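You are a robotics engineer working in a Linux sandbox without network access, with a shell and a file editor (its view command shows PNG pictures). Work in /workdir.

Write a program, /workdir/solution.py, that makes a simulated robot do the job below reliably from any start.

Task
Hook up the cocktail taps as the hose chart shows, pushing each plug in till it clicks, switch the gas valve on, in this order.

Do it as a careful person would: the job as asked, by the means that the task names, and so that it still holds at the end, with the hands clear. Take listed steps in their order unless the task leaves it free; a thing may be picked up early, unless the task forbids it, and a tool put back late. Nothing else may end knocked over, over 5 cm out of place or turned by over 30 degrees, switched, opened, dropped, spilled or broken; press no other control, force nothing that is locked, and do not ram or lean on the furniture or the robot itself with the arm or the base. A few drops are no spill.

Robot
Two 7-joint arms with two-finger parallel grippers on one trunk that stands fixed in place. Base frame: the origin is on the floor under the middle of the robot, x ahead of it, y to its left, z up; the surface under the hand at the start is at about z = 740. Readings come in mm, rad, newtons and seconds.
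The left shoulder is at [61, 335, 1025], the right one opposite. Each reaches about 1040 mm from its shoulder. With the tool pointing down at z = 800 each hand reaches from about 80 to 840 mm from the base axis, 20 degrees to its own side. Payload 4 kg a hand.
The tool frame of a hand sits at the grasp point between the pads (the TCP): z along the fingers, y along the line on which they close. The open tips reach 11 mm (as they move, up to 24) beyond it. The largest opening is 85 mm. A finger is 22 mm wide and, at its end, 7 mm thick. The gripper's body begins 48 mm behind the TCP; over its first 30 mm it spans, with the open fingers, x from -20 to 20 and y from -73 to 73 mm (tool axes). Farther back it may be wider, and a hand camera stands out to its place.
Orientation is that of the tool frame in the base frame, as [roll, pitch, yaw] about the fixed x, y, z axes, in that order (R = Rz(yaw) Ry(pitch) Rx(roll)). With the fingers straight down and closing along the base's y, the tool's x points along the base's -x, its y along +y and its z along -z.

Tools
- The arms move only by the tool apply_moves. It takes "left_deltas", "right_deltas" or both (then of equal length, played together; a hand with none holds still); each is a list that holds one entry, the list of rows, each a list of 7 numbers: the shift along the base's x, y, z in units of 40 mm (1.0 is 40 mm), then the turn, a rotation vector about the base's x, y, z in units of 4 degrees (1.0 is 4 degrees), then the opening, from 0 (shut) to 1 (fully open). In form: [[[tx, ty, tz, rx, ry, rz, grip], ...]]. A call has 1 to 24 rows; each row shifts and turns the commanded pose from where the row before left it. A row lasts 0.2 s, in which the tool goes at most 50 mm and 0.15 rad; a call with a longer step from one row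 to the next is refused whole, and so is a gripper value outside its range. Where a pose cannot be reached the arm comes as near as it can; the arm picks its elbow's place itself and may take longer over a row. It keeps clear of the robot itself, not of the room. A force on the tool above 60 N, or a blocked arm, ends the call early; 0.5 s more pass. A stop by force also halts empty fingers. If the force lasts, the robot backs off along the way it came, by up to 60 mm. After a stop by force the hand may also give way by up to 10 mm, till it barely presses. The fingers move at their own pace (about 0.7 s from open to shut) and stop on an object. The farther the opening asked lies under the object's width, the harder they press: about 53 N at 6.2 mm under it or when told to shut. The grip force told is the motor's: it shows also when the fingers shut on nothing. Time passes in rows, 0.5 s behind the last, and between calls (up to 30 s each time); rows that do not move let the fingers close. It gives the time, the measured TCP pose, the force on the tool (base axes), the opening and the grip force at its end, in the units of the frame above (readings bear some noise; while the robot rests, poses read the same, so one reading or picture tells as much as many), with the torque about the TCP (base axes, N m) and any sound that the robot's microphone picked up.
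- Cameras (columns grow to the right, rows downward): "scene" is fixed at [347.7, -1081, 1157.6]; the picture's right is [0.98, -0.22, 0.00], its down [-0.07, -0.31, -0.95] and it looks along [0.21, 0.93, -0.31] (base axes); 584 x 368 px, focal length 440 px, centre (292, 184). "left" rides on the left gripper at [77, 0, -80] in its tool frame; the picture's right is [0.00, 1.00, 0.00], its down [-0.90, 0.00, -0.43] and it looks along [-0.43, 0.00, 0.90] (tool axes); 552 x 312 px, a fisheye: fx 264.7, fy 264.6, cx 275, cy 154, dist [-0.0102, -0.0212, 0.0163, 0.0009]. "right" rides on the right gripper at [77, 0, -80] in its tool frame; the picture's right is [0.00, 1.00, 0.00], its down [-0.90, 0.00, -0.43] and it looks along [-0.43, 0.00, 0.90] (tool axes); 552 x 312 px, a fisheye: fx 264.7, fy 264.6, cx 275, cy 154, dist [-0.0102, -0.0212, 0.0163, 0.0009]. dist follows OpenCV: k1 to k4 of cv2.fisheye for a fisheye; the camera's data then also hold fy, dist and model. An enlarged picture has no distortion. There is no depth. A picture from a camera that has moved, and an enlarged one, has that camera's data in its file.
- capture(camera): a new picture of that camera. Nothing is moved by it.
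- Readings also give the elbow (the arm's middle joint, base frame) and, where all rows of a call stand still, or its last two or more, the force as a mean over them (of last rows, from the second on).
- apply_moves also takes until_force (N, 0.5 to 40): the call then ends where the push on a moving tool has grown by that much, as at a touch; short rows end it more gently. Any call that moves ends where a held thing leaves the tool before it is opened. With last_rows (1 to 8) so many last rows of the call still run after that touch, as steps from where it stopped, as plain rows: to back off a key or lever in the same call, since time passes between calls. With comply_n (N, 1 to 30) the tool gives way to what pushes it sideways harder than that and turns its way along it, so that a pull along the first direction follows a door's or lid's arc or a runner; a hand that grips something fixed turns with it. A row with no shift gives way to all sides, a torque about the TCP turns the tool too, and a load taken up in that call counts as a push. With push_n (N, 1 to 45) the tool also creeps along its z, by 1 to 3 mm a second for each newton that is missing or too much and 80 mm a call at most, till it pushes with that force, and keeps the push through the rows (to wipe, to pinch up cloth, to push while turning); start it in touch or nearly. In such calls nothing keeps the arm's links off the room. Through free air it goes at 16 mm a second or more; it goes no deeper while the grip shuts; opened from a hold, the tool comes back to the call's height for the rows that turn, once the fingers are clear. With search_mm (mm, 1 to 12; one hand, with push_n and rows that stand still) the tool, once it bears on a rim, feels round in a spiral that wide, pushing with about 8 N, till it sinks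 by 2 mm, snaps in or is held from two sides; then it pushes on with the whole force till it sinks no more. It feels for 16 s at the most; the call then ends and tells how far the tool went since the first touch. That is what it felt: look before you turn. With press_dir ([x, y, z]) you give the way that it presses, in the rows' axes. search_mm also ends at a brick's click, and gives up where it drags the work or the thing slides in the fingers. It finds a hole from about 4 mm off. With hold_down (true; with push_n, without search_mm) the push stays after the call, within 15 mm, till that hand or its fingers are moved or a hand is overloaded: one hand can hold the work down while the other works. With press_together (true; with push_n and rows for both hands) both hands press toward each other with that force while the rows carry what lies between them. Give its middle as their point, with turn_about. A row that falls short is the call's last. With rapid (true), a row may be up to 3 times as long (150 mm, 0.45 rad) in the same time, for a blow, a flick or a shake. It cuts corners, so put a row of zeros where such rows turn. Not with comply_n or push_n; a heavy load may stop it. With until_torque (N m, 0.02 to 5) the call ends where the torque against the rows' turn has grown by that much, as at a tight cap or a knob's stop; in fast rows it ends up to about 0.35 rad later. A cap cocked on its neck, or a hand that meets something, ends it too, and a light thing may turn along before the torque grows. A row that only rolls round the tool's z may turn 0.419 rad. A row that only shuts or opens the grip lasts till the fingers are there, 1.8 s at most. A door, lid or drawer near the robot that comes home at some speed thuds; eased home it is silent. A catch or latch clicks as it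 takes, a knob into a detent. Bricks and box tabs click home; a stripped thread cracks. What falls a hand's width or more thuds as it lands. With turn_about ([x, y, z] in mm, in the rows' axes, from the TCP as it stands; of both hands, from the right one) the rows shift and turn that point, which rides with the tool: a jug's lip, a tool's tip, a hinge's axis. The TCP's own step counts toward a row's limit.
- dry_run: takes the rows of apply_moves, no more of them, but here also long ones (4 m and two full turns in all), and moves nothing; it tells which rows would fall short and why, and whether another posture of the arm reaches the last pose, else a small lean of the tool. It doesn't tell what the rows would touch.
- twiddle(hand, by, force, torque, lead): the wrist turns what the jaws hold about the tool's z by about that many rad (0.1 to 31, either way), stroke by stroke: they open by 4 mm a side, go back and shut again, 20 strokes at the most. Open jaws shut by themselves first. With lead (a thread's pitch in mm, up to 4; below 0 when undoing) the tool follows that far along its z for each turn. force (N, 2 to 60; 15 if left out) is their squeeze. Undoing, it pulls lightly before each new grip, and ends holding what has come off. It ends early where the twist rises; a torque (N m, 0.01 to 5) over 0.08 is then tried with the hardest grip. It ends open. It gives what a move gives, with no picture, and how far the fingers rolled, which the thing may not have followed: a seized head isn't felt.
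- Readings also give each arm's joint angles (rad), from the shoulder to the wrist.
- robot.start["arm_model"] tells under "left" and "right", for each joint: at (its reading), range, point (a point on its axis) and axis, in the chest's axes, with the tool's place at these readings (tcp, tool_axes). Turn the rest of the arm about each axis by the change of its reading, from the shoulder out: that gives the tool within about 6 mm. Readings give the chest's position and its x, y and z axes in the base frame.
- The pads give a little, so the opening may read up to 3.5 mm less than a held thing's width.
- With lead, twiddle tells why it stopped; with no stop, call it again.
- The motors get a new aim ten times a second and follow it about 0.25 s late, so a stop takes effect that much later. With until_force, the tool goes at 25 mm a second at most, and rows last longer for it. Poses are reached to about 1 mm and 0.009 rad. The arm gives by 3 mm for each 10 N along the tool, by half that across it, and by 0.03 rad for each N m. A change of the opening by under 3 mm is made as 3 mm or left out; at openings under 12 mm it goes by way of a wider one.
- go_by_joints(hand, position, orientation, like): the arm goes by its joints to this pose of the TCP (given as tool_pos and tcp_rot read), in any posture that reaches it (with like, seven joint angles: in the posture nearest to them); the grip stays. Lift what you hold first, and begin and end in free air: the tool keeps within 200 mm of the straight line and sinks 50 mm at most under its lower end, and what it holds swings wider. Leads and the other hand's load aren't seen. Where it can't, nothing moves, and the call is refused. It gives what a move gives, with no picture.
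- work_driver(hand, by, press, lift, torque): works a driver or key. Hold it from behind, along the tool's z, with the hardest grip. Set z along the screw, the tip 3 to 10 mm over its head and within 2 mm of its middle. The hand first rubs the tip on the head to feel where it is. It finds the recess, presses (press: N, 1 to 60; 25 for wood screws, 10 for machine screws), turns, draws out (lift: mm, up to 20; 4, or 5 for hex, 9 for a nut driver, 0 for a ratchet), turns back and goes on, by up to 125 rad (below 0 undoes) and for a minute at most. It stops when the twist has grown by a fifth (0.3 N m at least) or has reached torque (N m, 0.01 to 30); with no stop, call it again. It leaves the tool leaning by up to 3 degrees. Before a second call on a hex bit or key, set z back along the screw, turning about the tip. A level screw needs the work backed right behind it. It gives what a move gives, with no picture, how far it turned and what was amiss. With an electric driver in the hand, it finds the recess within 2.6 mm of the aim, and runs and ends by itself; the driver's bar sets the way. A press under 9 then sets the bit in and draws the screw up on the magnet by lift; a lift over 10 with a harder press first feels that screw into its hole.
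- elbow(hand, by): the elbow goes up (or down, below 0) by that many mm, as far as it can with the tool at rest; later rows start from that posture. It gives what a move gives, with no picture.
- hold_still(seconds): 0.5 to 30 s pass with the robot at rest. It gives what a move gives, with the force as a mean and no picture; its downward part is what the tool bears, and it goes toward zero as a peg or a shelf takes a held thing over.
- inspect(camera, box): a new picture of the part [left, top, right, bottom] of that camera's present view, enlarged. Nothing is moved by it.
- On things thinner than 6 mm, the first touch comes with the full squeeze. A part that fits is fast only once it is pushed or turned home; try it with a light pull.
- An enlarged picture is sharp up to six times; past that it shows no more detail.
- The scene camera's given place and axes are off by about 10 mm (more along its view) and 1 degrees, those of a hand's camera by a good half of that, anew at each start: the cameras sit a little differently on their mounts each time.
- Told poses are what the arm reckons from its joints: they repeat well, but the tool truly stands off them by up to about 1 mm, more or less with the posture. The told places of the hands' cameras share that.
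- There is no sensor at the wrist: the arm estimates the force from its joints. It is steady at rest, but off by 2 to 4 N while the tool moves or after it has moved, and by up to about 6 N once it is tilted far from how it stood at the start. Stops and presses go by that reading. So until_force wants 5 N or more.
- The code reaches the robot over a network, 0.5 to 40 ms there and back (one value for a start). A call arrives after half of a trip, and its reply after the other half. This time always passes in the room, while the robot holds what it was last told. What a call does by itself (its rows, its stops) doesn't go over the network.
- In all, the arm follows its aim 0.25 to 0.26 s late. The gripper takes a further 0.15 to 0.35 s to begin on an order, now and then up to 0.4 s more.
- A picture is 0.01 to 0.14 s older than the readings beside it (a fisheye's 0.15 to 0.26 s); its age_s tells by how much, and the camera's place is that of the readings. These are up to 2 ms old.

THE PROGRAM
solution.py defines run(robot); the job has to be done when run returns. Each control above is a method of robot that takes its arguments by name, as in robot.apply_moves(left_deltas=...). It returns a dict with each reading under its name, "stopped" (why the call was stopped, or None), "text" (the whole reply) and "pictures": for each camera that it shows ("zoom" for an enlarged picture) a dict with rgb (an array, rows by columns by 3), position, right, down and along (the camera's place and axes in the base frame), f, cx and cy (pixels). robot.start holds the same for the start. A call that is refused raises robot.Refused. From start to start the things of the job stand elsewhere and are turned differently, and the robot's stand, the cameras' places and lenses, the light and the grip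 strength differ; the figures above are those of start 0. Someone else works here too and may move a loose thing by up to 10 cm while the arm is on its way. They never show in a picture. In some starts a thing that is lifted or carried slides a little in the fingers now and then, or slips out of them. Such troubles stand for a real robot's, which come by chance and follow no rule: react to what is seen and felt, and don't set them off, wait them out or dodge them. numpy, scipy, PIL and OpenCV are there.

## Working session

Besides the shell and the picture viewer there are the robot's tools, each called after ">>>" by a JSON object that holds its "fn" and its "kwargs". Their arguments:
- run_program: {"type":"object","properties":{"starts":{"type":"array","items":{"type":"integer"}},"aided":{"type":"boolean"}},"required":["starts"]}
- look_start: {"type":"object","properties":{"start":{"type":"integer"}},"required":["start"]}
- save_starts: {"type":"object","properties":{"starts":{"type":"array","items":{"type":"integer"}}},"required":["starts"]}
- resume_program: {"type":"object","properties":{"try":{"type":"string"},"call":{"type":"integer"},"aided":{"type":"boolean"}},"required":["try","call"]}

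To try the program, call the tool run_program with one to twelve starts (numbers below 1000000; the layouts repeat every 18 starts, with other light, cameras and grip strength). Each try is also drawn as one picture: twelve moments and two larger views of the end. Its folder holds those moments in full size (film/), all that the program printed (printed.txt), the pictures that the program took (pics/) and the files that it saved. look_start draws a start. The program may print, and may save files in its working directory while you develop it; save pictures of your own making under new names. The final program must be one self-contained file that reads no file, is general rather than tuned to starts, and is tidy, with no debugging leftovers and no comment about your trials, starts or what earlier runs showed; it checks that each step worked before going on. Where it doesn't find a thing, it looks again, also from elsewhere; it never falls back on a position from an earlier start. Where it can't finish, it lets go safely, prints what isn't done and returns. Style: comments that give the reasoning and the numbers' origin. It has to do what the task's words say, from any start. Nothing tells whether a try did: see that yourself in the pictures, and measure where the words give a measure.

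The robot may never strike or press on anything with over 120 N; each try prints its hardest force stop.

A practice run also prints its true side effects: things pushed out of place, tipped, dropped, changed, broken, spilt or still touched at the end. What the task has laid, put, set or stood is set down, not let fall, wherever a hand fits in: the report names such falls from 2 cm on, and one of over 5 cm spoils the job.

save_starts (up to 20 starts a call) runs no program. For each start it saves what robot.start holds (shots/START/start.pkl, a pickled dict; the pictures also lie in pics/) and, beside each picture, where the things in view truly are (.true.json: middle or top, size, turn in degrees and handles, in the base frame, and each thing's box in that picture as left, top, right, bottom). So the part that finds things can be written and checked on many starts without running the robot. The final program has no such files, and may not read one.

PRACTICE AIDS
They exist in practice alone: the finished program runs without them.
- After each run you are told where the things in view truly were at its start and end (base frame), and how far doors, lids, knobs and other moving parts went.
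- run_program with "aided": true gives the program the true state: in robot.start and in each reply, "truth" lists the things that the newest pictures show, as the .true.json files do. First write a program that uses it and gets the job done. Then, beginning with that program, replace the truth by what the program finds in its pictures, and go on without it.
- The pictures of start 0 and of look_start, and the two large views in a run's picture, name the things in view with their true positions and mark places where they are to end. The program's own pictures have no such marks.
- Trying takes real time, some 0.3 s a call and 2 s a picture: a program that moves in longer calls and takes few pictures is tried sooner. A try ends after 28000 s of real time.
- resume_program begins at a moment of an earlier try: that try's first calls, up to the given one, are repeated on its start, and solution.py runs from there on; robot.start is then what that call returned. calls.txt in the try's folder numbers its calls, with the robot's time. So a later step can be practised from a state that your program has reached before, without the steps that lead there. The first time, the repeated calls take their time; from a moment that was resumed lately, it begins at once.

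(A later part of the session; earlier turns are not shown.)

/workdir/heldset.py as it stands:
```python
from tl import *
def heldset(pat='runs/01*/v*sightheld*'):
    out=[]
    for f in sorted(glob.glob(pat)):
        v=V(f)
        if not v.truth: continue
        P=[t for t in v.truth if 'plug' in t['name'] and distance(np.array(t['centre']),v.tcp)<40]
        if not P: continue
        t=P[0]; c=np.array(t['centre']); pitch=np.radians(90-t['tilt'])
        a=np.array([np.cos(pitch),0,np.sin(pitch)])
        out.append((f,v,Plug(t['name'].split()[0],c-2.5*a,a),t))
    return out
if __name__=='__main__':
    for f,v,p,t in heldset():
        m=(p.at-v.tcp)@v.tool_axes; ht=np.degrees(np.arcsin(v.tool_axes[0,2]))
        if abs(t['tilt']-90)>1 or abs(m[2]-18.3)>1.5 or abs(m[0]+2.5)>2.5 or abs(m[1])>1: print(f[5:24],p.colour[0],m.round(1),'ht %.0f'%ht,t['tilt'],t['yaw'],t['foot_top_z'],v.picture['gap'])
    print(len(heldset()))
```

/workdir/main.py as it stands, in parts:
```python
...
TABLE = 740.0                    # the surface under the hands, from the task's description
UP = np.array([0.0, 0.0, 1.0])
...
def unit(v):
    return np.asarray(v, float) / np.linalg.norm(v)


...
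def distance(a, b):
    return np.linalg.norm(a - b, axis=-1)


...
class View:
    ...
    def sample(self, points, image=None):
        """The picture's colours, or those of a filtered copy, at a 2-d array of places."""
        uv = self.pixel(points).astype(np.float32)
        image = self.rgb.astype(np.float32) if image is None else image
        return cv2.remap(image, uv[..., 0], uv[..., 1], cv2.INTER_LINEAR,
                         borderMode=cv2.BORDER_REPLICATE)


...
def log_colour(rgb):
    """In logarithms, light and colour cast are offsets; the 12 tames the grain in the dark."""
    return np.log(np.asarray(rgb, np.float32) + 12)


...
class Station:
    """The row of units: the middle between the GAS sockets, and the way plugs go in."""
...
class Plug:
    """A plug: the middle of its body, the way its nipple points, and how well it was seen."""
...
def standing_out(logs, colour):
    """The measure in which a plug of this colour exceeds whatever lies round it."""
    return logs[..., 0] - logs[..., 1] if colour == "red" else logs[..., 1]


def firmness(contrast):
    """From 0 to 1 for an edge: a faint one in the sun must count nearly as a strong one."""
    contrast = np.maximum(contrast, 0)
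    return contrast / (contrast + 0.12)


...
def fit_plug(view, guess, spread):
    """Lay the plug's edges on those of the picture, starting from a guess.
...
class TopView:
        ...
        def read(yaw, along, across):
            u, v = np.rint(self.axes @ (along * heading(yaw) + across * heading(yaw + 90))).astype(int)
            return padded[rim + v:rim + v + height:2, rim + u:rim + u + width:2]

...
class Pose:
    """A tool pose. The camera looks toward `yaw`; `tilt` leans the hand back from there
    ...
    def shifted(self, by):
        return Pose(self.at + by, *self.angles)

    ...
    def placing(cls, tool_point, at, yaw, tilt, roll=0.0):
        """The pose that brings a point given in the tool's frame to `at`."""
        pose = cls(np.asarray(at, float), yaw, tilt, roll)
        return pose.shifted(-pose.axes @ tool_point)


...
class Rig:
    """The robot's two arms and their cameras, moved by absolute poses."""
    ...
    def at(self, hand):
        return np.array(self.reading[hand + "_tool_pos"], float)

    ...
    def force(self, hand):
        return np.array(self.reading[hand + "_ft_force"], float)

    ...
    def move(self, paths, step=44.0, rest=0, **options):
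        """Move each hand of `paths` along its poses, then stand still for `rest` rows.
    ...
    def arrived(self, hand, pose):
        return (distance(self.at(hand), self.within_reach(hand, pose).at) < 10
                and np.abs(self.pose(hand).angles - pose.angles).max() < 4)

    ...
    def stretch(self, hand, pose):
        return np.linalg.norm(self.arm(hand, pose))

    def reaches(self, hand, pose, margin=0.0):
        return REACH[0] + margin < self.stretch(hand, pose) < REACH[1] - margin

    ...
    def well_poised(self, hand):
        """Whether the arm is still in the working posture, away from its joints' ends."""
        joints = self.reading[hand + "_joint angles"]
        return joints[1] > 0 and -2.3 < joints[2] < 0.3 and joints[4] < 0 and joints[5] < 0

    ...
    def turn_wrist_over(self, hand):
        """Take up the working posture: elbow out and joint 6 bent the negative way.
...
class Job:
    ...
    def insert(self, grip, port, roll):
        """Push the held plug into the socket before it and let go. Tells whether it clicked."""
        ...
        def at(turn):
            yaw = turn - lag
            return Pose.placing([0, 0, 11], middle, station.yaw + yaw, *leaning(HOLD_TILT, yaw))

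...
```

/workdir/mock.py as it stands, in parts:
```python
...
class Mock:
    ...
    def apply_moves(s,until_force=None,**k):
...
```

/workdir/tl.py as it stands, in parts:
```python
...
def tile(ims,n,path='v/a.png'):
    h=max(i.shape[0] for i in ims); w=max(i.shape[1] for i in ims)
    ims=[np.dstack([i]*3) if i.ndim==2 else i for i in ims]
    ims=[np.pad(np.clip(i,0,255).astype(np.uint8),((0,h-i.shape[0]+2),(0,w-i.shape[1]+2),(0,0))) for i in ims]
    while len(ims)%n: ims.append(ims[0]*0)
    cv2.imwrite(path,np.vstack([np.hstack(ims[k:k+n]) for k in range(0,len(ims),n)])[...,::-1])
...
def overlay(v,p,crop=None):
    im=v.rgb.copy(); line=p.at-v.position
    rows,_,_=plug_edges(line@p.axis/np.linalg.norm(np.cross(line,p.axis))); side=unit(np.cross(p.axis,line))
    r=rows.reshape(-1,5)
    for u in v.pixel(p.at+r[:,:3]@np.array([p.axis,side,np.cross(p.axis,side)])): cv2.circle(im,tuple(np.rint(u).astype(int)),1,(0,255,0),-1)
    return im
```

```bash
cd /workdir && sed -i 's/np.radians(90-t\[.tilt.\])/np.radians(t["tilt"]-90)/' heldset.py && cat > /tmp/t2.py <<'EOF'
from heldset import *
import sys
H=heldset()
def prior(v,colour):
    t=np.radians(8); return Plug(colour,v.tcp+v.tool_axes@np.array([-2.5,0,18.2]),v.tool_axes@np.array([-np.cos(t),0,np.sin(t)]))
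def old(view,guess):
    starts = [Plug(guess.colour, guess.at + along * guess.axis, unit(guess.axis + up * UP)) for along, up in ((0, 0), (-5, 0), (5, 0), (0, 0.2), (0, -0.2))]
    return max((fit_plug(view, start, (5, 1.5, 1, 2, 3)) for start in starts), key=lambda fit: fit.score - distance(fit.at, guess.at) / 200 - distance(fit.axis, guess.axis) / 4)
def wide(view,guess):
    z=view.tool_axes[:,2]
    starts = [Plug(guess.colour, guess.at + along * guess.axis-deep*z, unit(guess.axis - up * z)) for along in(-4,0,4) for up in(-.17,0,.17) for deep in (0,8)]
    return max((fit_plug(view, start, (5, 1.5, 2, 2, 5)) for start in starts), key=lambda fit: fit.score - distance(fit.at, guess.at) / 400 - distance(fit.axis, guess.axis) / 8)
from multiprocessing import Pool
def one(k):
    f,v,p,t=H[k]; g=prior(v,p.colour); r=[]
    for m in (old,wide):
        q=m(v,g); e=(q.at+31*q.axis)-(p.at+31*p.axis); r.append([e[0],e[1],e[2],q.pitch-p.pitch,q.score])
    return r
R=np.array(Pool(4).map(one,range(len(H))))
for k in range(len(H)):
    if np.abs(R[k,:,2]).max()>2.5 or np.abs(R[k,:,3]).max()>4 or R[k,:,4].min()<.5: print(H[k][0][5:20],H[k][2].colour[0],R[k].round(2).tolist())
print(np.median(np.abs(R),0).round(2),np.median(R,0).round(2))
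EOF
time ./py /tmp/t2.py | tr -d ' '
```

```text
010_start0/v063w[[-0.96,1.23,1.31,1.35,0.55],[-2.24,0.76,2.96,1.65,0.58]]
010_start3/v028w[[0.13,0.27,0.14,0.02,0.54],[-7.07,0.44,1.7,-9.32,0.61]]
010_start5/v066w[[-0.13,-0.28,1.61,2.74,0.54],[0.38,-0.36,2.28,4.97,0.54]]
010_start9/v073w[[2.85,-4.42,-2.26,-4.55,0.43],[-4.46,-0.63,-2.7,-16.59,0.5]]
010_start9/v086w[[3.4,-1.19,-8.75,-13.61,0.44],[6.88,-1.58,-8.32,-5.05,0.46]]
010_start9/v087w[[1.45,2.54,-1.77,-2.93,0.35],[-0.1,6.57,-3.87,-12.06,0.38]]
010_start9/v096w[[0.79,-0.39,1.07,2.36,0.61],[-3.43,-0.58,3.03,-0.49,0.64]]
010_start9/v225w[[0.33,0.24,0.88,0.61,0.45],[-1.45,0.25,1.57,-1.32,0.47]]
012_start0/v030w[[-2.83,1.1,1.51,0.25,0.47],[-4.07,1.61,2.03,-0.4,0.48]]
012_start0/v047w[[5.25,-4.73,-11.11,-2.47,0.49],[-2.66,-0.34,-0.08,-0.93,0.62]]
012_start0/v048w[[2.88,1.59,-16.05,-11.01,0.49],[-2.91,0.19,0.08,-1.94,0.63]]
012_start0/v049w[[2.98,1.71,-16.53,-11.37,0.49],[-1.97,0.22,-0.48,-1.5,0.63]]
012_start14/v03w[[2.85,3.02,-6.53,-9.05,0.41],[5.42,5.2,-0.31,-14.21,0.55]]
012_start16/v04w[[4.91,-0.99,8.07,10.84,0.45],[-1.48,-0.31,1.17,-0.27,0.53]]
012_start16/v04w[[-0.28,0.39,1.3,0.78,0.47],[1.28,-2.93,1.94,4.27,0.5]]
012_start16/v10w[[6.83,-2.59,-12.5,-6.0,0.44],[-0.15,-0.12,0.77,0.61,0.51]]
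012_start16/v10w[[-8.74,1.39,-13.77,-9.74,0.39],[-0.35,1.43,-0.16,3.31,0.51]]
012_start16/v10w[[-8.4,1.1,-15.99,-13.87,0.4],[-0.12,1.78,0.27,3.78,0.53]]
012_start2/v028w[[1.16,-2.97,-0.7,1.31,0.41],[3.09,7.26,2.08,-3.18,0.49]]
[[0.930.490.871.080.61]
[1.350.490.911.050.63]][[-0.330.120.390.790.61]
[-0.750.230.670.610.63]]
real	2m9.172s
user	4m2.029s
sys	0m9.687s
```

```bash
cd /workdir && cat > /tmp/t3.py <<'EOF'
from heldset import *
H=[h for h in heldset() if h[2].colour=='white']
names=['010_start3/v028','010_start9/v073','010_start9/v086','010_start9/v225','012_start0/v030','012_start14/v03','012_start16/v04','012_start2/v028','010_start0/v063','010_start9/v096']
ims=[]
for f,v,p,t in H:
    if any(n in f for n in names):
        im=overlay(v,p); w=im.shape[1]; im=im[:,int(w*.2):int(w*.8)]
        im=cv2.resize(im,None,fx=480/im.shape[0],fy=480/im.shape[0],interpolation=cv2.INTER_AREA); cv2.putText(im,f[5:21],(2,14),0,.45,(255,255,0)); ims.append(im)
tile(ims[:12],4); print(len(ims))
EOF
./py /tmp/t3.py
```

```text
12
```

View /workdir/v/a.png

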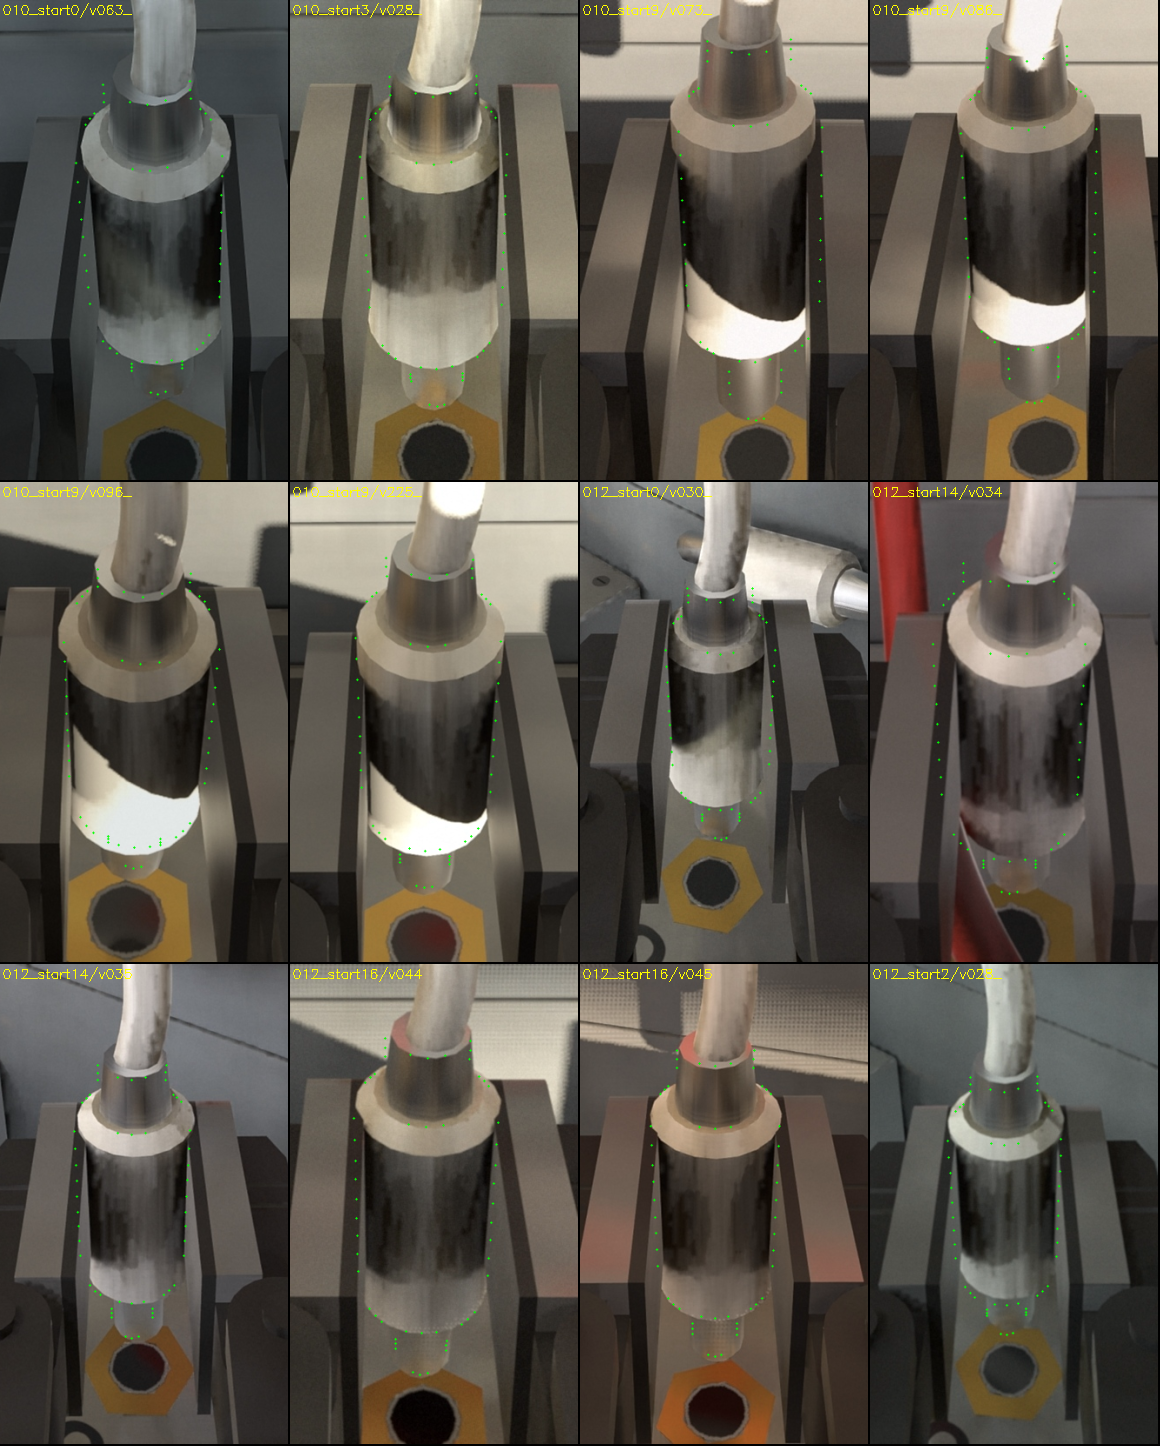

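```bash
cd /workdir && cat > /tmp/t4.py <<'EOF'
from heldset import *
H=heldset()
# poses: truth refined by old fit when close
data=[]
for f,v,p,t in H:
    q=fit_plug(v,p,(2,1.5,.7,2,1))
    if q.score>.55 and distance(q.at,p.at)<2: data.append((v,q))
print(len(data),sum(q.colour=='white' for v,q in data))
A=np.arange(-27,34,.25); Rr=np.arange(1.5,9.6,.1)
tot={c:np.zeros((2,len(Rr),len(A))) for c in('red','white')}
for v,q in data:
    line=q.at-v.position; side=unit(np.cross(q.axis,line)); tw=np.cross(q.axis,side)
    im=cv2.GaussianBlur(log_colour(v.rgb),(0,0),.15/(np.linalg.norm(line)/v.focal[0]))
    for h,angs in enumerate((np.radians([-80,-65,-50,-35,-20,0,20,35,50,65,80]),np.radians([-120,-110,-100,-90,90,100,110,120]))):
      for a in angs:
        rad=np.sin(a)*side+np.cos(a)*tw
        P=q.at+A[None,:,None]*q.axis+Rr[:,None,None]*rad
        n=unit(np.sin(a)*side+np.cos(a)*q.axis*1.46*np.sign(1))
        d=v.sample(P-.35*n,im)-v.sample(P+.35*n,im)
        tot[q.colour][h]+=np.sign(d[...,0])*firmness(np.abs(d[...,0]))/len(angs)
ims=[]
for c in tot:
    n=sum(q.colour==c for v,q in data)
    for h in(0,1):
        t=tot[c][h]/n; ims.append(cv2.resize(128+t[::-1]*170,None,fx=4.5,fy=2.5))
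        for s in(1,-1):
            m=(s*t==cv2.dilate(s*t,np.ones((15,13))))&(s*t>.33)
            print(c,h,s,[(A[j],round(Rr[i],1),round(t[i,j],2)) for i,j in zip(*np.nonzero(m))])
tile(ims,1)
EOF
./py /tmp/t4.py | sed 's/np.float64//g; s/[ ]//g'
```

```text
5827
red01[((-3.0),(3.0),(0.34)),((-23.5),(3.6),(0.42)),((-7.75),(6.3),(0.49)),((15.25),(7.6),(0.43)),((-14.0),(7.9),(0.76))]
red0-1[((-14.5),(3.4),(-0.57)),((-16.75),(5.9),(-0.53)),((8.25),(7.5),(-0.42))]
red11[((9.5),(2.0),(0.4)),((1.0),(2.4),(0.39)),((14.25),(4.4),(0.37)),((-2.75),(6.1),(0.57)),((-14.5),(7.8),(0.63)),((23.75),(8.8),(0.35))]
red1-1[((-19.0),(2.0),(-0.44)),((-13.25),(3.4),(-0.45)),((-16.0),(5.9),(-0.47)),((-0.25),(7.5),(-0.38)),((2.75),(7.5),(-0.42)),((-6.0),(9.5),(-0.4))]
white01[((-7.5),(1.5),(0.4)),((-21.75),(1.6),(0.54)),((-0.5),(2.3),(0.33)),((-23.75),(3.8),(0.63)),((-8.0),(6.3),(0.51)),((15.25),(7.5),(0.65)),((-14.25),(8.0),(0.77))]
white0-1[((-15.75),(4.3),(-0.66)),((-17.25),(5.9),(-0.55)),((8.0),(7.4),(-0.48))]
white11[((10.5),(1.6),(0.44)),((-26.25),(2.0),(0.34)),((1.25),(2.1),(0.35)),((-21.5),(3.1),(0.36)),((13.25),(5.0),(0.4)),((-3.25),(6.2),(0.55)),((-6.5),(6.4),(0.5)),((18.75),(7.6),(0.35)),((-14.75),(7.7),(0.82)),((-7.75),(7.9),(0.44)),((23.0),(9.2),(0.44)),((33.75),(9.2),(0.37))]
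white1-1[((-20.25),(1.6),(-0.4)),((-13.25),(3.6),(-0.48)),((-16.0),(5.8),(-0.55)),((3.0),(7.5),(-0.43)),((7.25),(7.5),(-0.42)),((-14.75),(8.7),(-0.34)),((-6.0),(9.5),(-0.38))]
```

View /workdir/v/a.png

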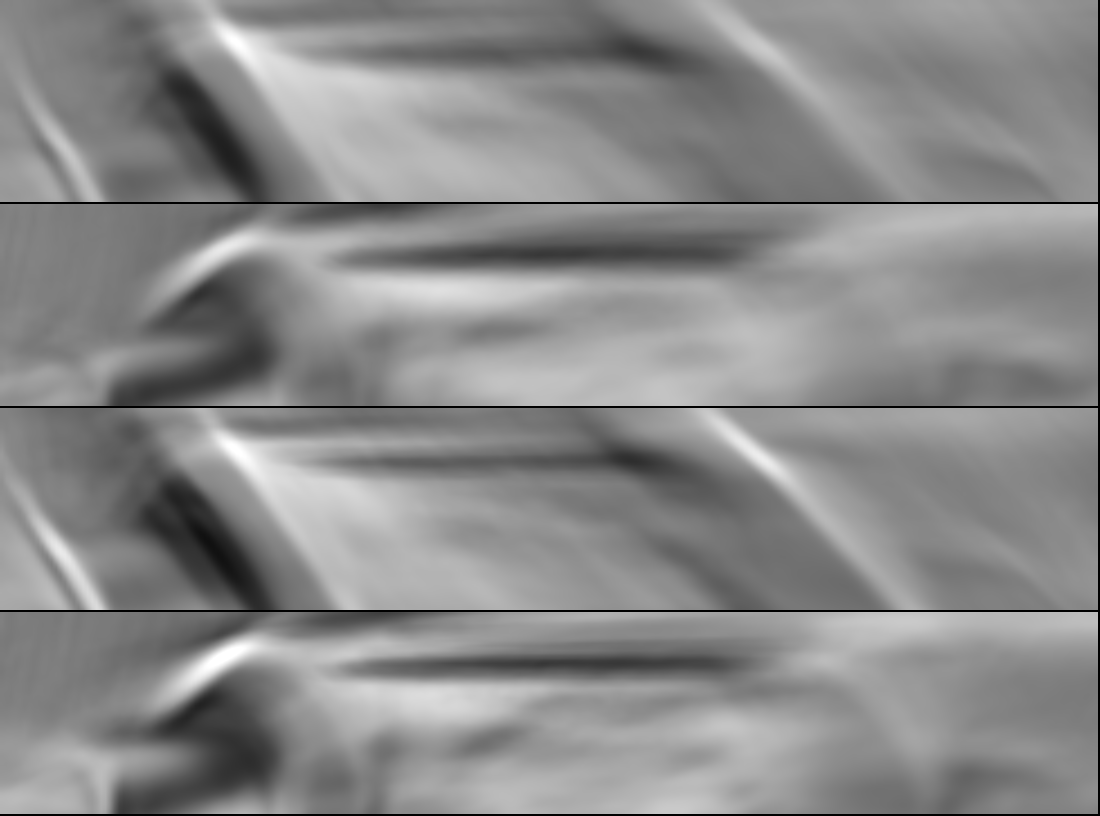

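```bash
cd /workdir && cat > /tmp/t5.py <<'EOF'
from heldset import *
import sys
H=heldset()
def prior(v,colour):
    t=np.radians(8); return Plug(colour,v.tcp+v.tool_axes@np.array([-2.5,0,18.2]),v.tool_axes@np.array([-np.cos(t),0,np.sin(t)]))
# along, radius, half arc, number of groups, weight, sign
RINGS=((-23.7,3.8,60,1,1.,1),(-15.8,4.5,60,1,1.,-1),(-14.2,7.9,120,5,1.,1),(15.25,7.6,80,3,1.5,0),(31,2,50,1,1.,0))
def fit_held(view,guess,signed=True,flank=True,pw=0.01):
    side=view.tool_axes[:,1]; up=np.cross(guess.axis,side); frame=np.array([guess.axis,side,up])
    rows=[];weights=[];signs=[]
    for along,r,arc,n,w,s in RINGS:
        for angs in np.radians(np.linspace(-arc,arc,3*n)).reshape(n,3):
            rows.append([(along,r*np.sin(a),r*np.cos(a),0,np.sin(a),1.46*np.cos(a)) for a in angs]); weights.append(w); signs.append(s*signed)
    if flank:
        for s in(-1,1): rows.append([(a,3.3*s,0,0,s,0) for a in(26,27.5,29)]); weights.append(.5); signs.append(0)
    rows=np.array(rows); weights=np.array(weights); signs=np.array(signs)
    pixel=distance(guess.at,view.position)/view.focal[0]; logs=log_colour(view.rgb)
    def place(ch):
        axes=guess.axis+np.tan(np.radians(ch[:,3:]))@frame[1:]
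        return guess.at+ch[:,:3]@frame,axes/np.linalg.norm(axes,axis=1,keepdims=True)
    def scores(ch,image,width):
        m,a=place(ch); s=np.cross(a,m-view.position); s/=np.linalg.norm(s,axis=1,keepdims=True)
        own=np.stack([rows[...,:3]+way*width*rows[...,3:] for way in(-1,1)]).reshape(-1,3)
        pts=m[:,None]+own@np.stack([a,s,np.cross(a,s)],1)
        inner,outer=view.sample(pts,image).reshape(len(ch),2,-1,3,3).swapaxes(0,1); st=inner-outer
        each=firmness(np.where(signs[:,None]!=0,st[...,0]*signs[:,None],np.abs(st).max(-1))).mean(-1)
        return np.exp(np.log(each+.15)@weights/weights.sum())-.15
    spread=np.array([5,1.5,4,2,8.])
    def pen(ch): return pw*((ch/spread)**2).sum(1)
    pool=np.array([(x,y,z,0,p) for x in np.arange(-9,9.1,1) for y in(-.8,0,.8) for z in np.arange(-4,14.1,2) for p in np.arange(-21,21.1,3)])
    los=frame@unit(guess.at-view.position)
    moves=np.array(list(itertools.product((0,-1,1),repeat=5)))*[1.,1,1,2.5,5]
    moves[:,:3]=moves[:,:3]@np.array([[1,0,0],[0,1,0],4*los])
    for width,keep in((1.0,12),(.6,4),(.35,1)):
        image=cv2.GaussianBlur(logs,(0,0),.45*width/pixel)
        if len(pool)>100:
            f=scores(pool,image,width)-pen(pool); pool=pool[np.argsort(-f)[:keep]]
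        res=[]
        for ch in pool:
            for size in(.6*width,.25*width):
                for _ in range(12):
                    tr=ch+moves*size; f=scores(tr,image,width); b=(f-pen(tr)).argmax(); ch,sc=tr[b],f[b]
                    if b==0: break
            res.append((sc-pen(ch[None])[0],sc,ch))
        res.sort(key=lambda r:-r[0]); pool=[r[2] for r in res[:keep]]
    m,a=place(pool[0][None]); return Plug(guess.colour,m[0],a[0],res[0][1])
from multiprocessing import Pool
def one(k):
    f,v,p,t=H[k]; g=prior(v,p.colour); r=[]
    for kw in (dict(),dict(signed=False),dict(pw=.003)):
        q=fit_held(v,g,**kw); e=(q.at+31*q.axis)-(p.at+31*p.axis); r.append([e[0],e[1],e[2],q.pitch-p.pitch,q.score])
    return r
if __name__=='__main__':
    R=np.array(Pool(4).map(one,range(len(H))))
    for k in range(len(H)):
        if np.abs(R[k,:,1:3]).max()>2.5 or np.abs(R[k,:,3]).max()>4 or R[k,:,4].min()<.5: print(H[k][0][5:21],H[k][2].colour[0],R[k].round(1).tolist(),R[k,:,4].round(2))
    print(np.median(np.abs(R),0).round(2),np.median(R,0).round(2),R[...,4].min(0))
EOF
time ./py /tmp/t5.py | tr -d ' '
```

```text
010_start3/v028_w[[0.0,-0.6,0.5,1.2,0.6],[-3.7,-0.8,2.7,-0.2,0.7],[0.1,-0.9,0.4,1.2,0.7]][0.650.710.65]
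010_start5/v066_w[[1.3,-1.0,-7.4,-6.9,0.6],[1.3,-1.0,-7.4,-6.9,0.6],[1.7,-1.0,-7.6,-6.6,0.6]][0.560.570.56]
012_start14/v034w[[-0.9,1.5,0.4,-0.0,0.7],[-2.2,-0.6,3.8,2.5,0.7],[-2.2,-0.7,3.9,2.6,0.7]][0.710.680.68]
012_start16/v106w[[1.8,0.6,-10.8,-9.3,0.6],[2.0,0.6,-10.9,-9.3,0.6],[1.8,0.5,-10.8,-9.5,0.6]][0.580.590.58]
012_start16/v107w[[2.7,0.8,-12.1,-10.1,0.6],[2.9,0.8,-12.2,-10.1,0.6],[2.7,0.7,-12.2,-10.3,0.6]][0.570.580.57]
[[0.70.510.540.950.71]
[0.690.510.60.960.74]
[0.730.510.590.930.71]][[-0.490.090.450.930.71]
[-0.520.070.50.930.74]
[-0.520.030.540.90.71]][0.529075230.569922060.53053429]
real	0m49.149s
user	1m27.906s
sys	0m4.874s
```

```bash
cd /workdir && cp /tmp/t5.py t5.py && cat > /tmp/t6.py <<'EOF'
from t5 import *
ims=[]
for f,v,p,t in H:
    if any(n in f for n in('010_start5/v066','012_start16/v106')):
        for q in (p,fit_held(v,prior(v,p.colour))):
            im=v.rgb.copy(); side=unit(np.cross(q.axis,q.at-v.position)); tw=np.cross(q.axis,side)
            for al,r,arc,n,w,s in RINGS:
                for a in np.radians(np.linspace(-arc,arc,3*n)): cv2.circle(im,tuple(np.rint(v.pixel(q.at+al*q.axis+r*(np.sin(a)*side+np.cos(a)*tw))).astype(int)),1,(0,255,0),-1)
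            w=im.shape[1]; ims.append(im[:,int(w*.25):int(w*.75)])
tile(ims,4)
EOF
./py /tmp/t6.py
```

```text
(no output)
```

View /workdir/v/a.png

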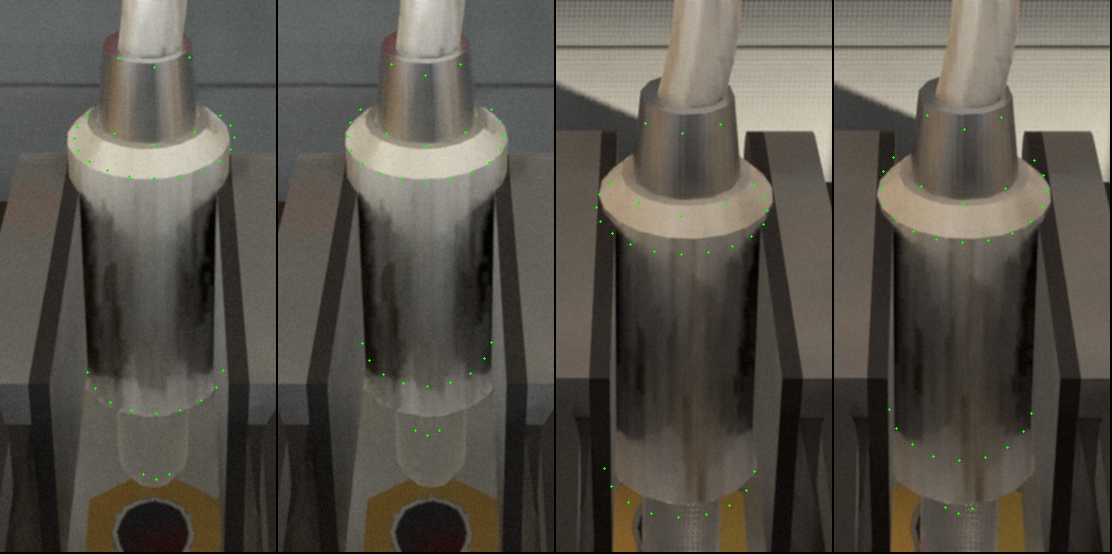

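```bash
cd /workdir && python3 - <<'EOF'
s=open('t5.py').read()
s=s.replace("pw=0.01):","pw=0.01,mix=1.,widths=(1.0,.6,.35),keeps=(12,4,1)):")
s=s.replace("each=firmness(np.where(signs[:,None]!=0,st[...,0]*signs[:,None],np.abs(st).max(-1))).mean(-1)",
"ab=np.abs(st).max(-1); ab[:,7:10]=np.maximum(standing_out(st[:,7:10],guess.colour),mix*ab[:,7:10])\n        each=firmness(np.where(signs[:,None]!=0,st[...,0]*signs[:,None],ab)).mean(-1)")
s=s.replace("in((1.0,12),(.6,4),(.35,1)):","in zip(widths,keeps):")
s=s.replace("(dict(),dict(signed=False),dict(pw=.003))","(dict(mix=0),dict(mix=.2),dict(mix=.2,keeps=(40,12,1)),dict(mix=.2,keeps=(40,12,1),widths=(.8,.45,.25),pw=.006))")
open('t5.py','w').write(s)
EOF
time ./py t5.py | tr -d ' '
```

```text
012_start14/v034w[[-1.6,-0.3,3.6,2.9,0.6],[-1.6,-0.4,3.5,2.9,0.6],[-1.6,-0.4,3.5,2.9,0.6],[-0.1,1.3,-0.1,0.4,0.6]][0.640.640.640.61]
[[0.740.460.530.930.7]
[0.720.450.570.930.7]
[0.730.440.60.890.7]
[0.860.410.570.680.67]][[-0.560.090.430.930.7]
[-0.530.070.490.930.7]
[-0.560.080.580.890.7]
[-0.820.190.560.670.67]][0.528043430.528043430.528043430.50758779]
real	2m1.435s
user	3m48.932s
sys	0m7.347s
```

```bash
cd /workdir && cp solution.py solution_dev.py && cat > solution.py <<'EOF'
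import sys; sys.path.insert(0,'/workdir')
from main import *
def run(robot):
    rig=Rig(robot)
    for h in('right','left'): rig.turn_wrist_over(h)
    print([np.round(r,2).tolist() for r in robot.start['arm_model']['left']['range']])
    st=Station(np.array([620.,190,795]),0)
    rig.move({'right':[Pose(st.place(223,-960,370),0)]})
    def txt(r): return ' '.join(l for l in r['text'].split('\n') if l and not l.startswith(('left_','right_','chest','time_s','stops so far')))[:260]
    def J(): return np.round(rig.reading['left_joint angles'],1).tolist()
    p=Pose.placing([-5.8,0,18.8],st.place(70,-540,55),0,8,-42)
    rig.move({'left':[Pose(st.place(200,-300,250),0),p.shifted(120*UP),p]}); print(J(),rig.arrived('left',p),txt(rig.reading))
    r=robot.dry_run(left_deltas=[[[.25,0,0,0,0,0,1]]*12]); print('stretch',[round(rig.stretch('left',p.shifted(np.array([10.*k,0,0])))) for k in range(1,13)],r['text'][:700])
    rig.move({'left':[p.shifted(150*UP),Pose(st.place(200,-100,250),0)]})
    rig.move({'right':[Pose(st.place(223,-620,370),0)]})
    def hang(x,y):
        for roll in range(-30,-61,-5):
            q=Pose.placing([-2,0,18],[x,y,TABLE+585],90,8,roll)
            if rig.reaches('left',q,25): break
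        return q
    for x,y,y2 in((300,200,-50),(280,480,100),(420,340,0),(560,200,50),(520,630,100)):
        low=Pose.placing([-2,0,18],[x,y,TABLE+200],90,8,0)
        for name,q in(('low',low),('up',hang(x,y)),('over',hang(x,y2)),('down',Pose.placing([-2,0,18],[x,y2+500,TABLE+200],90,8,0))):
            t=rig.reading['time_s']; ok=rig.move({'left':[q]},step=30)
            print(name,q.at.round().tolist(),q.roll,round(rig.stretch('left',q)),ok,J(),round(rig.reading['time_s']-t,1),rig.force('left').round().tolist(),'' if ok else txt(rig.reading))
        if not rig.well_poised('left'): print('POISE',rig.turn_wrist_over('left'))
EOF
```

```text
(no output)
```

>>> {"fn": "run_program", "kwargs": {"starts": [0]}}

```text
start 0: the program ran to its end; ended at 116 s after 31 calls; force stops 0; side effects: none; picture: runs/013_start0/film.png
truly, at the start (base frame, mm): red hose middle [481.0, -24.0, 744.0]; red plug middle [451.0, 252.0, 748.0], turned 5.0 degrees; red plug middle [510.0, -300.0, 748.0], turned 6.0 degrees; red hose middle [425.0, -66.0, 744.0]; red plug middle [390.0, 209.0, 748.0], turned 5.0 degrees; red plug middle [497.0, -333.0, 748.0], turned -159.0 degrees; white hose middle [531.0, -102.0, 744.0]; white plug middle [476.0, 170.0, 748.0], turned 11.0 degrees; white plug middle [585.0, -374.0, 748.0], turned 3.0 degrees; white hose middle [434.0, -263.0, 745.0]; white plug middle [447.0, 13.0, 748.0], turned -11.0 degrees; white plug middle [455.0, -539.0, 748.0], turned -171.0 degrees; white hose middle [361.0, -153.0, 744.0]; white plug middle [358.0, 125.0, 748.0], turned 0.0 degrees; white plug middle [364.0, -430.0, 748.0], turned -16.0 degrees; gas valve middle [656.0, 190.0, 876.0], turned to 0.0 degrees (shut 0.0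, open 90.0)
truly, at the end (base frame, mm): red hose middle [481.0, -24.0, 744.0]; red plug middle [451.0, 252.0, 748.0], turned 5.0 degrees; red plug middle [510.0, -300.0, 748.0], turned 6.0 degrees; red hose middle [425.0, -66.0, 744.0]; red plug middle [390.0, 209.0, 748.0], turned 5.0 degrees; red plug middle [497.0, -333.0, 748.0], turned -159.0 degrees; white hose middle [531.0, -102.0, 744.0]; white plug middle [476.0, 170.0, 748.0], turned 11.0 degrees; white plug middle [585.0, -374.0, 748.0], turned 3.0 degrees; white hose middle [434.0, -263.0, 745.0]; white plug middle [447.0, 13.0, 748.0], turned -11.0 degrees; white plug middle [455.0, -539.0, 748.0], turned -171.0 degrees; white hose middle [361.0, -153.0, 744.0]; white plug middle [358.0, 125.0, 748.0], turned 0.0 degrees; white plug middle [364.0, -430.0, 748.0], turned -16.0 degrees; gas valve middle [656.0, 190.0, 876.0], turned to 0.0 degrees (shut 0.0, open 90.0)
truly, parts that move: gas valve turns from 0 (shut) to 90 (open) degrees: 0 at the start, 0 to 0 on the way, 0 at the end
9, 676, 684, 691, 698, 706, 713, 721, 728] every row is in reach
low [300.0, 196.0, 958.0] 0 384 True [-0.0, 0.1, -0.7, 2.1, -2.9, -1.1, -2.4] 3.1 [1.0, 1.0, -2.0] 
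up [291.0, 196.0, 1340.0] -30 614 True [-0.1, -0.3, -0.7, 1.2, -2.9, -1.8, -2.1] 3.1 [1.0, 1.0, -1.0] 
over [287.0, -54.0, 1336.0] -50 668 False [0.7, 0.1, -0.9, 1.1, -2.3, -2.0, -2.8] 3.6 [2.0, 1.0, -1.0] left hand out of reach, approached as far as the arm can: row 5 (row 5: the arm would meet the robot's body; short by 8.0 mm and 0.017 rad) left joints allow a turn about the tool's z of: [5.934, -0.175]
down [300.0, 446.0, 958.0] 0 345 False [0.5, 0.0, -0.9, 1.2, -2.4, -1.9, -2.8] 1.4 [2.0, 1.0, -1.0] left hand out of reach, approached as far as the arm can: row 2 (row 2: the arm would meet the robot's body; short by 26.0 mm and 0.035 rad) left joints allow a turn about the tool's z of: [5.76, -0.175]
low [280.0, 476.0, 958.0] 0 338 True [-1.5, 1.0, -2.1, 2.2, -2.2, -1.7, -2.4] 5.8 [1.0, 0.0, -0.0] 
up [271.0, 476.0, 1340.0] -30 592 True [-2.2, 0.6, -2.7, 1.3, -2.5, -1.9, -1.7] 3.2 [2.0, 1.0, 0.0] 
over [271.0, 96.0, 1340.0] -30 648 True [-1.6, -0.0, -2.9, 1.0, -2.6, -2.0, -2.6] 3.1 [-0.0, 2.0, -0.0] 
down [280.0, 596.0, 958.0] 0 390 True [-1.7, 1.1, -2.0, 2.0, -2.1, -1.7, -2.0] 5.5 [-1.0, 2.0, 0.0] 
low [420.0, 336.0, 958.0] 0 433 True [-0.8, 0.8, -1.6, 1.9, -2.2, -1.5, -2.6] 3.3 [1.0, 1.0, 0.0] 
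up [411.0, 336.0, 1340.0] -30 615 True [-1.3, 0.4, -2.2, 1.1, -2.3, -1.9, -2.1] 3.3 [2.0, 0.0, -1.0] 
over [408.0, -4.0, 1337.0] -45 666 True [-1.4, -0.4, -2.1, 0.9, -2.8, -1.6, -2.4] 3.0 [3.0, 2.0, 1.0] 
down [420.0, 496.0, 958.0] 0 447 True [-1.2, 0.7, -1.4, 1.8, -2.3, -1.3, -2.0] 5.5 [2.0, 1.0, -0.0] 
low [560.0, 196.0, 958.0] 0 583 True [-0.2, 0.8, -1.1, 1.3, -2.3, -1.5, -2.5] 3.5 [0.0, 1.0, -0.0] 
up [550.0, 196.0, 1339.0] -35 672 True [-0.1, 0.4, -1.2, 0.8, -2.2, -1.8, -2.2] 3.9 [2.0, 1.0, -1.0] 
over [547.0, 46.0, 1336.0] -50 657 True [0.4, 0.4, -1.1, 0.9, -1.9, -1.7, -2.6] 2.3 [2.0, 1.0, -1.0] 
down [560.0, 546.0, 958.0] 0 578 True [-0.9, 0.9, -1.1, 1.3, -2.2, -1.5, -1.8] 5.5 [0.0, 1.0, 1.0] 
low [520.0, 626.0, 958.0] 0 573 True [-1.1, 0.9, -1.2, 1.3, -2.2, -1.4, -1.7] 1.3 [0.0, 0.0, 1.0] 
up [510.0, 626.0, 1339.0] -35 675 True [-1.4, 0.5, -1.6, 0.8, -2.5, -1.6, -1.4] 3.9 [2.0, 0.0, -3.0] 
over [509.0, 96.0, 1338.0] -40 666 True [0.2, 0.4, -1.1, 0.9, -2.0, -1.8, -2.5] 4.3 [1.0, 1.0, -2.0] 
down [520.0, 596.0, 958.0] 0 561 True [-1.0, 0.8, -1.2, 1.4, -2.2, -1.4, -1.7] 4.8 [-0.0, -0.0, 0.0]
```

```bash
cd /workdir && head -4 runs/013_start0/printed.txt | cut -c1-900; sed -n 112,120p runs/012_start0/calls.txt | cut -c1-260
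```

```text
[[-3.05, 3.05], [-2.2, 2.2], [-3.05, 3.05], [0.03, 2.53], [-3.05, 3.05], [-2.04, 2.04], [-3.05, 3.05]]
[0.5, 1.3, -0.8, 1.0, -2.4, -0.4, -1.2] True left joints allow a turn about the tool's z of: [4.538, -2.269]
stretch [648, 655, 662, 669, 676, 684, 691, 698, 706, 713, 721, 728] every row is in reach
low [300.0, 196.0, 958.0] 0 384 True [-0.0, 0.1, -0.7, 2.1, -2.9, -1.1, -2.4] 3.1 [1.0, 1.0, -2.0] 
112 236.1 s inspect
113 237.7 s apply_moves
114 239.8 s apply_moves
115 241.8 s apply_moves
116 245.4 s apply_moves
117 247.1 s apply_moves
118 248.6 s apply_moves
119 251.0 s apply_moves
120 263.9 s apply_moves
```

```bash
cd /workdir && for s in 0 14 16 2; do echo start $s; grep -E "sight_held|TOUCH|snap|push_home|bring" runs/012_start$s/log.txt | awk '/bring/{printf "\n%s %s %s:",$5,$6,$7} /TOUCH/&&!/snap/{printf " t"} /snap/{printf " SNAP"} /push_home/{printf " %s %s",$5,$6}' | sed 's/ t$//' | cut -c1-100 | tr '\n' '|'; echo; done
cat > solution.py <<'EOF'
import sys; sys.path.insert(0,'/workdir')
import numpy as np
def run(robot):
    r=robot.start; print(r['left_tool_pos'],r['left_ft_force'],r['left_joint angles'])
    def txt(r): return ' '.join(l for l in r['text'].split('\n') if l and not l.startswith(('left_','right_','chest','time_s','stops so far','left joints')))[:160]
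    for k in range(14):
        r=robot.apply_moves(left_deltas=[[[2/40,0,0,0,0,0,0],[0]*7,[0]*7]])
        print(2*k+2,r['left_tool_pos'],r['left_ft_force'],r['left_torque'],np.round(r['left_tcp_rot'],3).tolist(),txt(r))
        if 'snap' in r['text'] or r['stopped']: break
EOF
```

```text
start 0
|right (9 0.0: t SNAP True (16.3,-710.0,55.7)|left (5 -9.0: t SNAP True (15.9,-370.0,54.9)|right (8 0.0: t SNAP True (15.1,-649.7,54.4)|left (7 -42.0: t t False (18.3,-541.0,53.9)|right (7 0.0: t SNAP True (15.6,-540.0,55.6)|right (6 0.0: t SNAP True (16.0,-479.9,55.8)|left (3 0.0: t False (30.5,-203.6,59.9) t False (30.5,-203.3,59.4) t False (30.5,-202.9,60.1)|left (3 0.0: t SNAP True (17.0,-199.7,55.7)|right (4 0.0: t t SNAP True (14.9,-309.8,54.6)|left (1 0.0: t SNAP True (15.1,-29.5,53.8)|right (2 0.0: t SNAP True (16.1,-139.5,55.1)|left (0 0.0: t SNAP True (16.1,30.5,54.3)|
start 14
|right (9 0.0: t t SNAP True (15.3,-709.7,55.7)|left (5 0.0: t SNAP True (15.7,-370.3,55.4) t t t|right (8 0.0: t SNAP True (14.1,-650.0,55.2)|left (7 -33.0: t t SNAP True (14.5,-540.9,52.8)|right (6 0.0: t SNAP True (16.2,-479.8,56.3)|left (3 0.0: t SNAP True (15.9,-199.8,55.5)|right (4 0.0: t SNAP True (15.6,-309.8,55.8)|left (1 0.0: t t SNAP True (15.8,-29.3,55.9)|
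start 16
 t|right (9 0.0: t SNAP True (15.2,-709.8,55.2)|left (5 0.0: t SNAP True (15.3,-370.0,55.8)|right (8 0.0: t SNAP True (15.4,-649.5,55.3)|left (7 -15.0: t t SNAP True (13.2,-539.7,53.9) t t|right (6 0.0: t False (29.3,-478.3,61.2) t False (29.1,-483.0,61.0) t False (29.0,-482.9,60.7) t|right (6 0.0: t SNAP True (14.7,-479.7,54.8)|left (3 0.0: t SNAP True (16.3,-199.7,54.1)|right (4 0.0: t SNAP True (14.6,-309.6,55.0)|left (1 0.0: t t SNAP True (13.8,-30.1,54.2)|
start 2
|right (9 0.0: t SNAP True (14.9,-709.3,55.3)|left (5 -36.0: t SNAP True (16.3,-370.2,54.6) t t|right (8 0.0: t SNAP True (15.2,-649.4,55.7)|right (7 0.0: t t SNAP True (13.1,-539.5,53.8)|right (6 0.0: t SNAP True (15.0,-479.8,55.6)|left (3 -6.0: t t SNAP True (14.9,-199.7,55.0)|right (4 0.0: t SNAP True (15.4,-309.7,55.5)|left (1 0.0: t SNAP True (15.5,-29.9,55.4)|right (2 12.0: t False (20.2,-141.1,55.4)|right (2 12.0: t t SNAP True (11.6,-139.3,53.2)|left (0 0.0: t SNAP True (14.8,30.1,54.5)|
```

>>> {"fn": "resume_program", "kwargs": {"try": "012_start0", "call": 114}}

```text
start 0: the program ran to its end; ended at 256 s after 14 calls; force stops 0; side effects: dr plug3a is still touched; picture: runs/014_start0/film.png
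truly, at the start (base frame, mm): red hose middle [481.0, -24.0, 744.0]; red plug middle [451.0, 252.0, 748.0], turned 5.0 degrees; red plug middle [510.0, -300.0, 748.0], turned 6.0 degrees; red hose middle [425.0, -66.0, 744.0]; red plug middle [390.0, 209.0, 748.0], turned 5.0 degrees; red plug middle [497.0, -333.0, 748.0], turned -159.0 degrees; white hose middle [531.0, -102.0, 744.0]; white plug middle [476.0, 170.0, 748.0], turned 11.0 degrees; white plug middle [585.0, -374.0, 748.0], turned 3.0 degrees; white hose middle [434.0, -263.0, 745.0]; white plug middle [447.0, 13.0, 748.0], turned -11.0 degrees; white plug middle [455.0, -539.0, 748.0], turned -171.0 degrees; white hose middle [361.0, -153.0, 744.0]; white plug middle [358.0, 125.0, 748.0], turned 0.0 degrees; white plug middle [364.0, -430.0, 748.0], turned -16.0 degrees; gas valve middle [656.0, 190.0, 876.0], turned to 0.0 degrees (shut 0.0, open 90.0)
truly, at the end (base frame, mm): red hose middle [481.0, -24.0, 744.0]; red plug middle [451.0, 252.0, 748.0], turned 6.0 degrees; red plug middle [510.0, -300.0, 748.0], turned 6.0 degrees; red hose middle [428.0, -65.0, 744.0]; red plug middle [390.0, 209.0, 748.0], turned 5.0 degrees; red plug middle [497.0, -333.0, 748.0], turned -159.0 degrees; white hose middle [531.0, -102.0, 744.0]; white plug middle [476.0, 170.0, 748.0], turned 11.0 degrees; white plug middle [585.0, -374.0, 748.0], turned 3.0 degrees; white hose middle [462.0, -405.0, 772.0]; white plug middle [603.0, -350.0, 794.0], turned -88.0 degrees; white plug middle [608.0, -460.0, 795.0], turned -93.0 degrees; white hose middle [490.0, -352.0, 768.0]; white plug middle [608.0, -180.0, 795.0], turned -89.0 degrees; white plug middle [608.0, -520.0, 795.0], turned 97.0 degrees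; gas valve middle [656.0, 190.0, 876.0], turned to 0.0 degrees (shut 0.0, open 90.0)
truly, parts that move: gas valve turns from 0 (shut) to 90 (open) degrees: 0 at the start, 0 to 0 on the way, 0 at the end
[590.4, -338.0, 808.6] [1.6, -1.5, 0.3] [0.459, 1.421, -1.134, 0.801, -2.201, -0.654, -1.117]
2 [590.3, -338.0, 808.4] [-2.7, 1.9, 0.4] [0.02, 0.09, -0.02] [-2.408, 0.103, -3.055] 
4 [590.4, -337.9, 808.4] [-5.6, 3.3, 1.8] [0.01, 0.06, 0.02] [-2.409, 0.101, -3.056] 
6 [590.4, -338.0, 808.5] [-8.9, 5.8, 2.7] [0.05, 0.08, 0.08] [-2.41, 0.1, -3.056] 
8 [590.5, -337.9, 808.5] [-9.8, 5.5, 2.8] [0.03, 0.09, 0.02] [-2.41, 0.099, -3.058] 
10 [590.8, -338.1, 808.5] [-12.3, 7.6, 3.3] [0.06, 0.11, 0.06] [-2.412, 0.098, -3.06] 
12 [591.6, -338.3, 808.3] [-14.8, 8.5, 3.6] [0.04, 0.19, 0.03] [-2.414, 0.094, -3.063] 
14 [592.0, -338.5, 808.2] [-16.5, 9.9, 3.6] [0.04, 0.19, 0.03] [-2.416, 0.094, -3.063] 
16 [592.1, -338.5, 808.3] [-18.3, 10.5, 3.8] [0.11, 0.23, 0.06] [-2.415, 0.091, -3.065] 
18 [592.3, -338.6, 808.3] [-21.1, 13.5, 5.2] [0.14, 0.28, 0.06] [-2.417, 0.089, -3.068] 
20 [592.4, -338.7, 808.2] [-23.7, 14.7, 5.9] [0.17, 0.31, 0.03] [-2.419, 0.087, -3.07] 
22 [592.6, -338.8, 808.2] [-25.1, 16.0, 6.3] [0.15, 0.35, 0.02] [-2.419, 0.085, -3.072] 
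24 [592.8, -339.0, 808.1] [-26.4, 16.6, 7.6] [0.14, 0.35, 0.0] [-2.422, 0.082, -3.075] 
26 [593.0, -339.0, 808.0] [-27.5, 15.9, 8.1] [0.1, 0.39, -0.01] [-2.424, 0.079, -3.078] 
28 [593.2, -339.1, 808.0] [-28.4, 15.8, 9.1] [0.0, 0.35, -0.1] [-2.428, 0.075, -3.082]
```

```bash
cd /workdir && cat > solution.py <<'EOF'
import sys; sys.path.insert(0,'/workdir')
import numpy as np
def run(robot):
    def txt(r): return ' '.join(l for l in r['text'].split('\n') if l and not l.startswith(('left_','right_','chest','time_s','stops so far','left joints')))[:200]
    def show(n,r): print(n,r['time_s'],r['left_tool_pos'],r['left_ft_force'],r['left_torque'],np.round(r['left_tcp_rot'],3).tolist(),txt(r))
    for f in(15,25,35,45):
        try:
            r=robot.apply_moves(left_deltas=[[[0]*7]*8],push_n=f,press_dir=[1,0,0],comply_n=3); show(f,r)
        except robot.Refused as e: print(e); break
        if 'snap' in r['text'] or r['stopped']: break
    show('rest',robot.hold_still(seconds=1))
    show('open',robot.apply_moves(left_deltas=[[[0]*6+[.33]]]))
EOF
```

```text
(no output)
```

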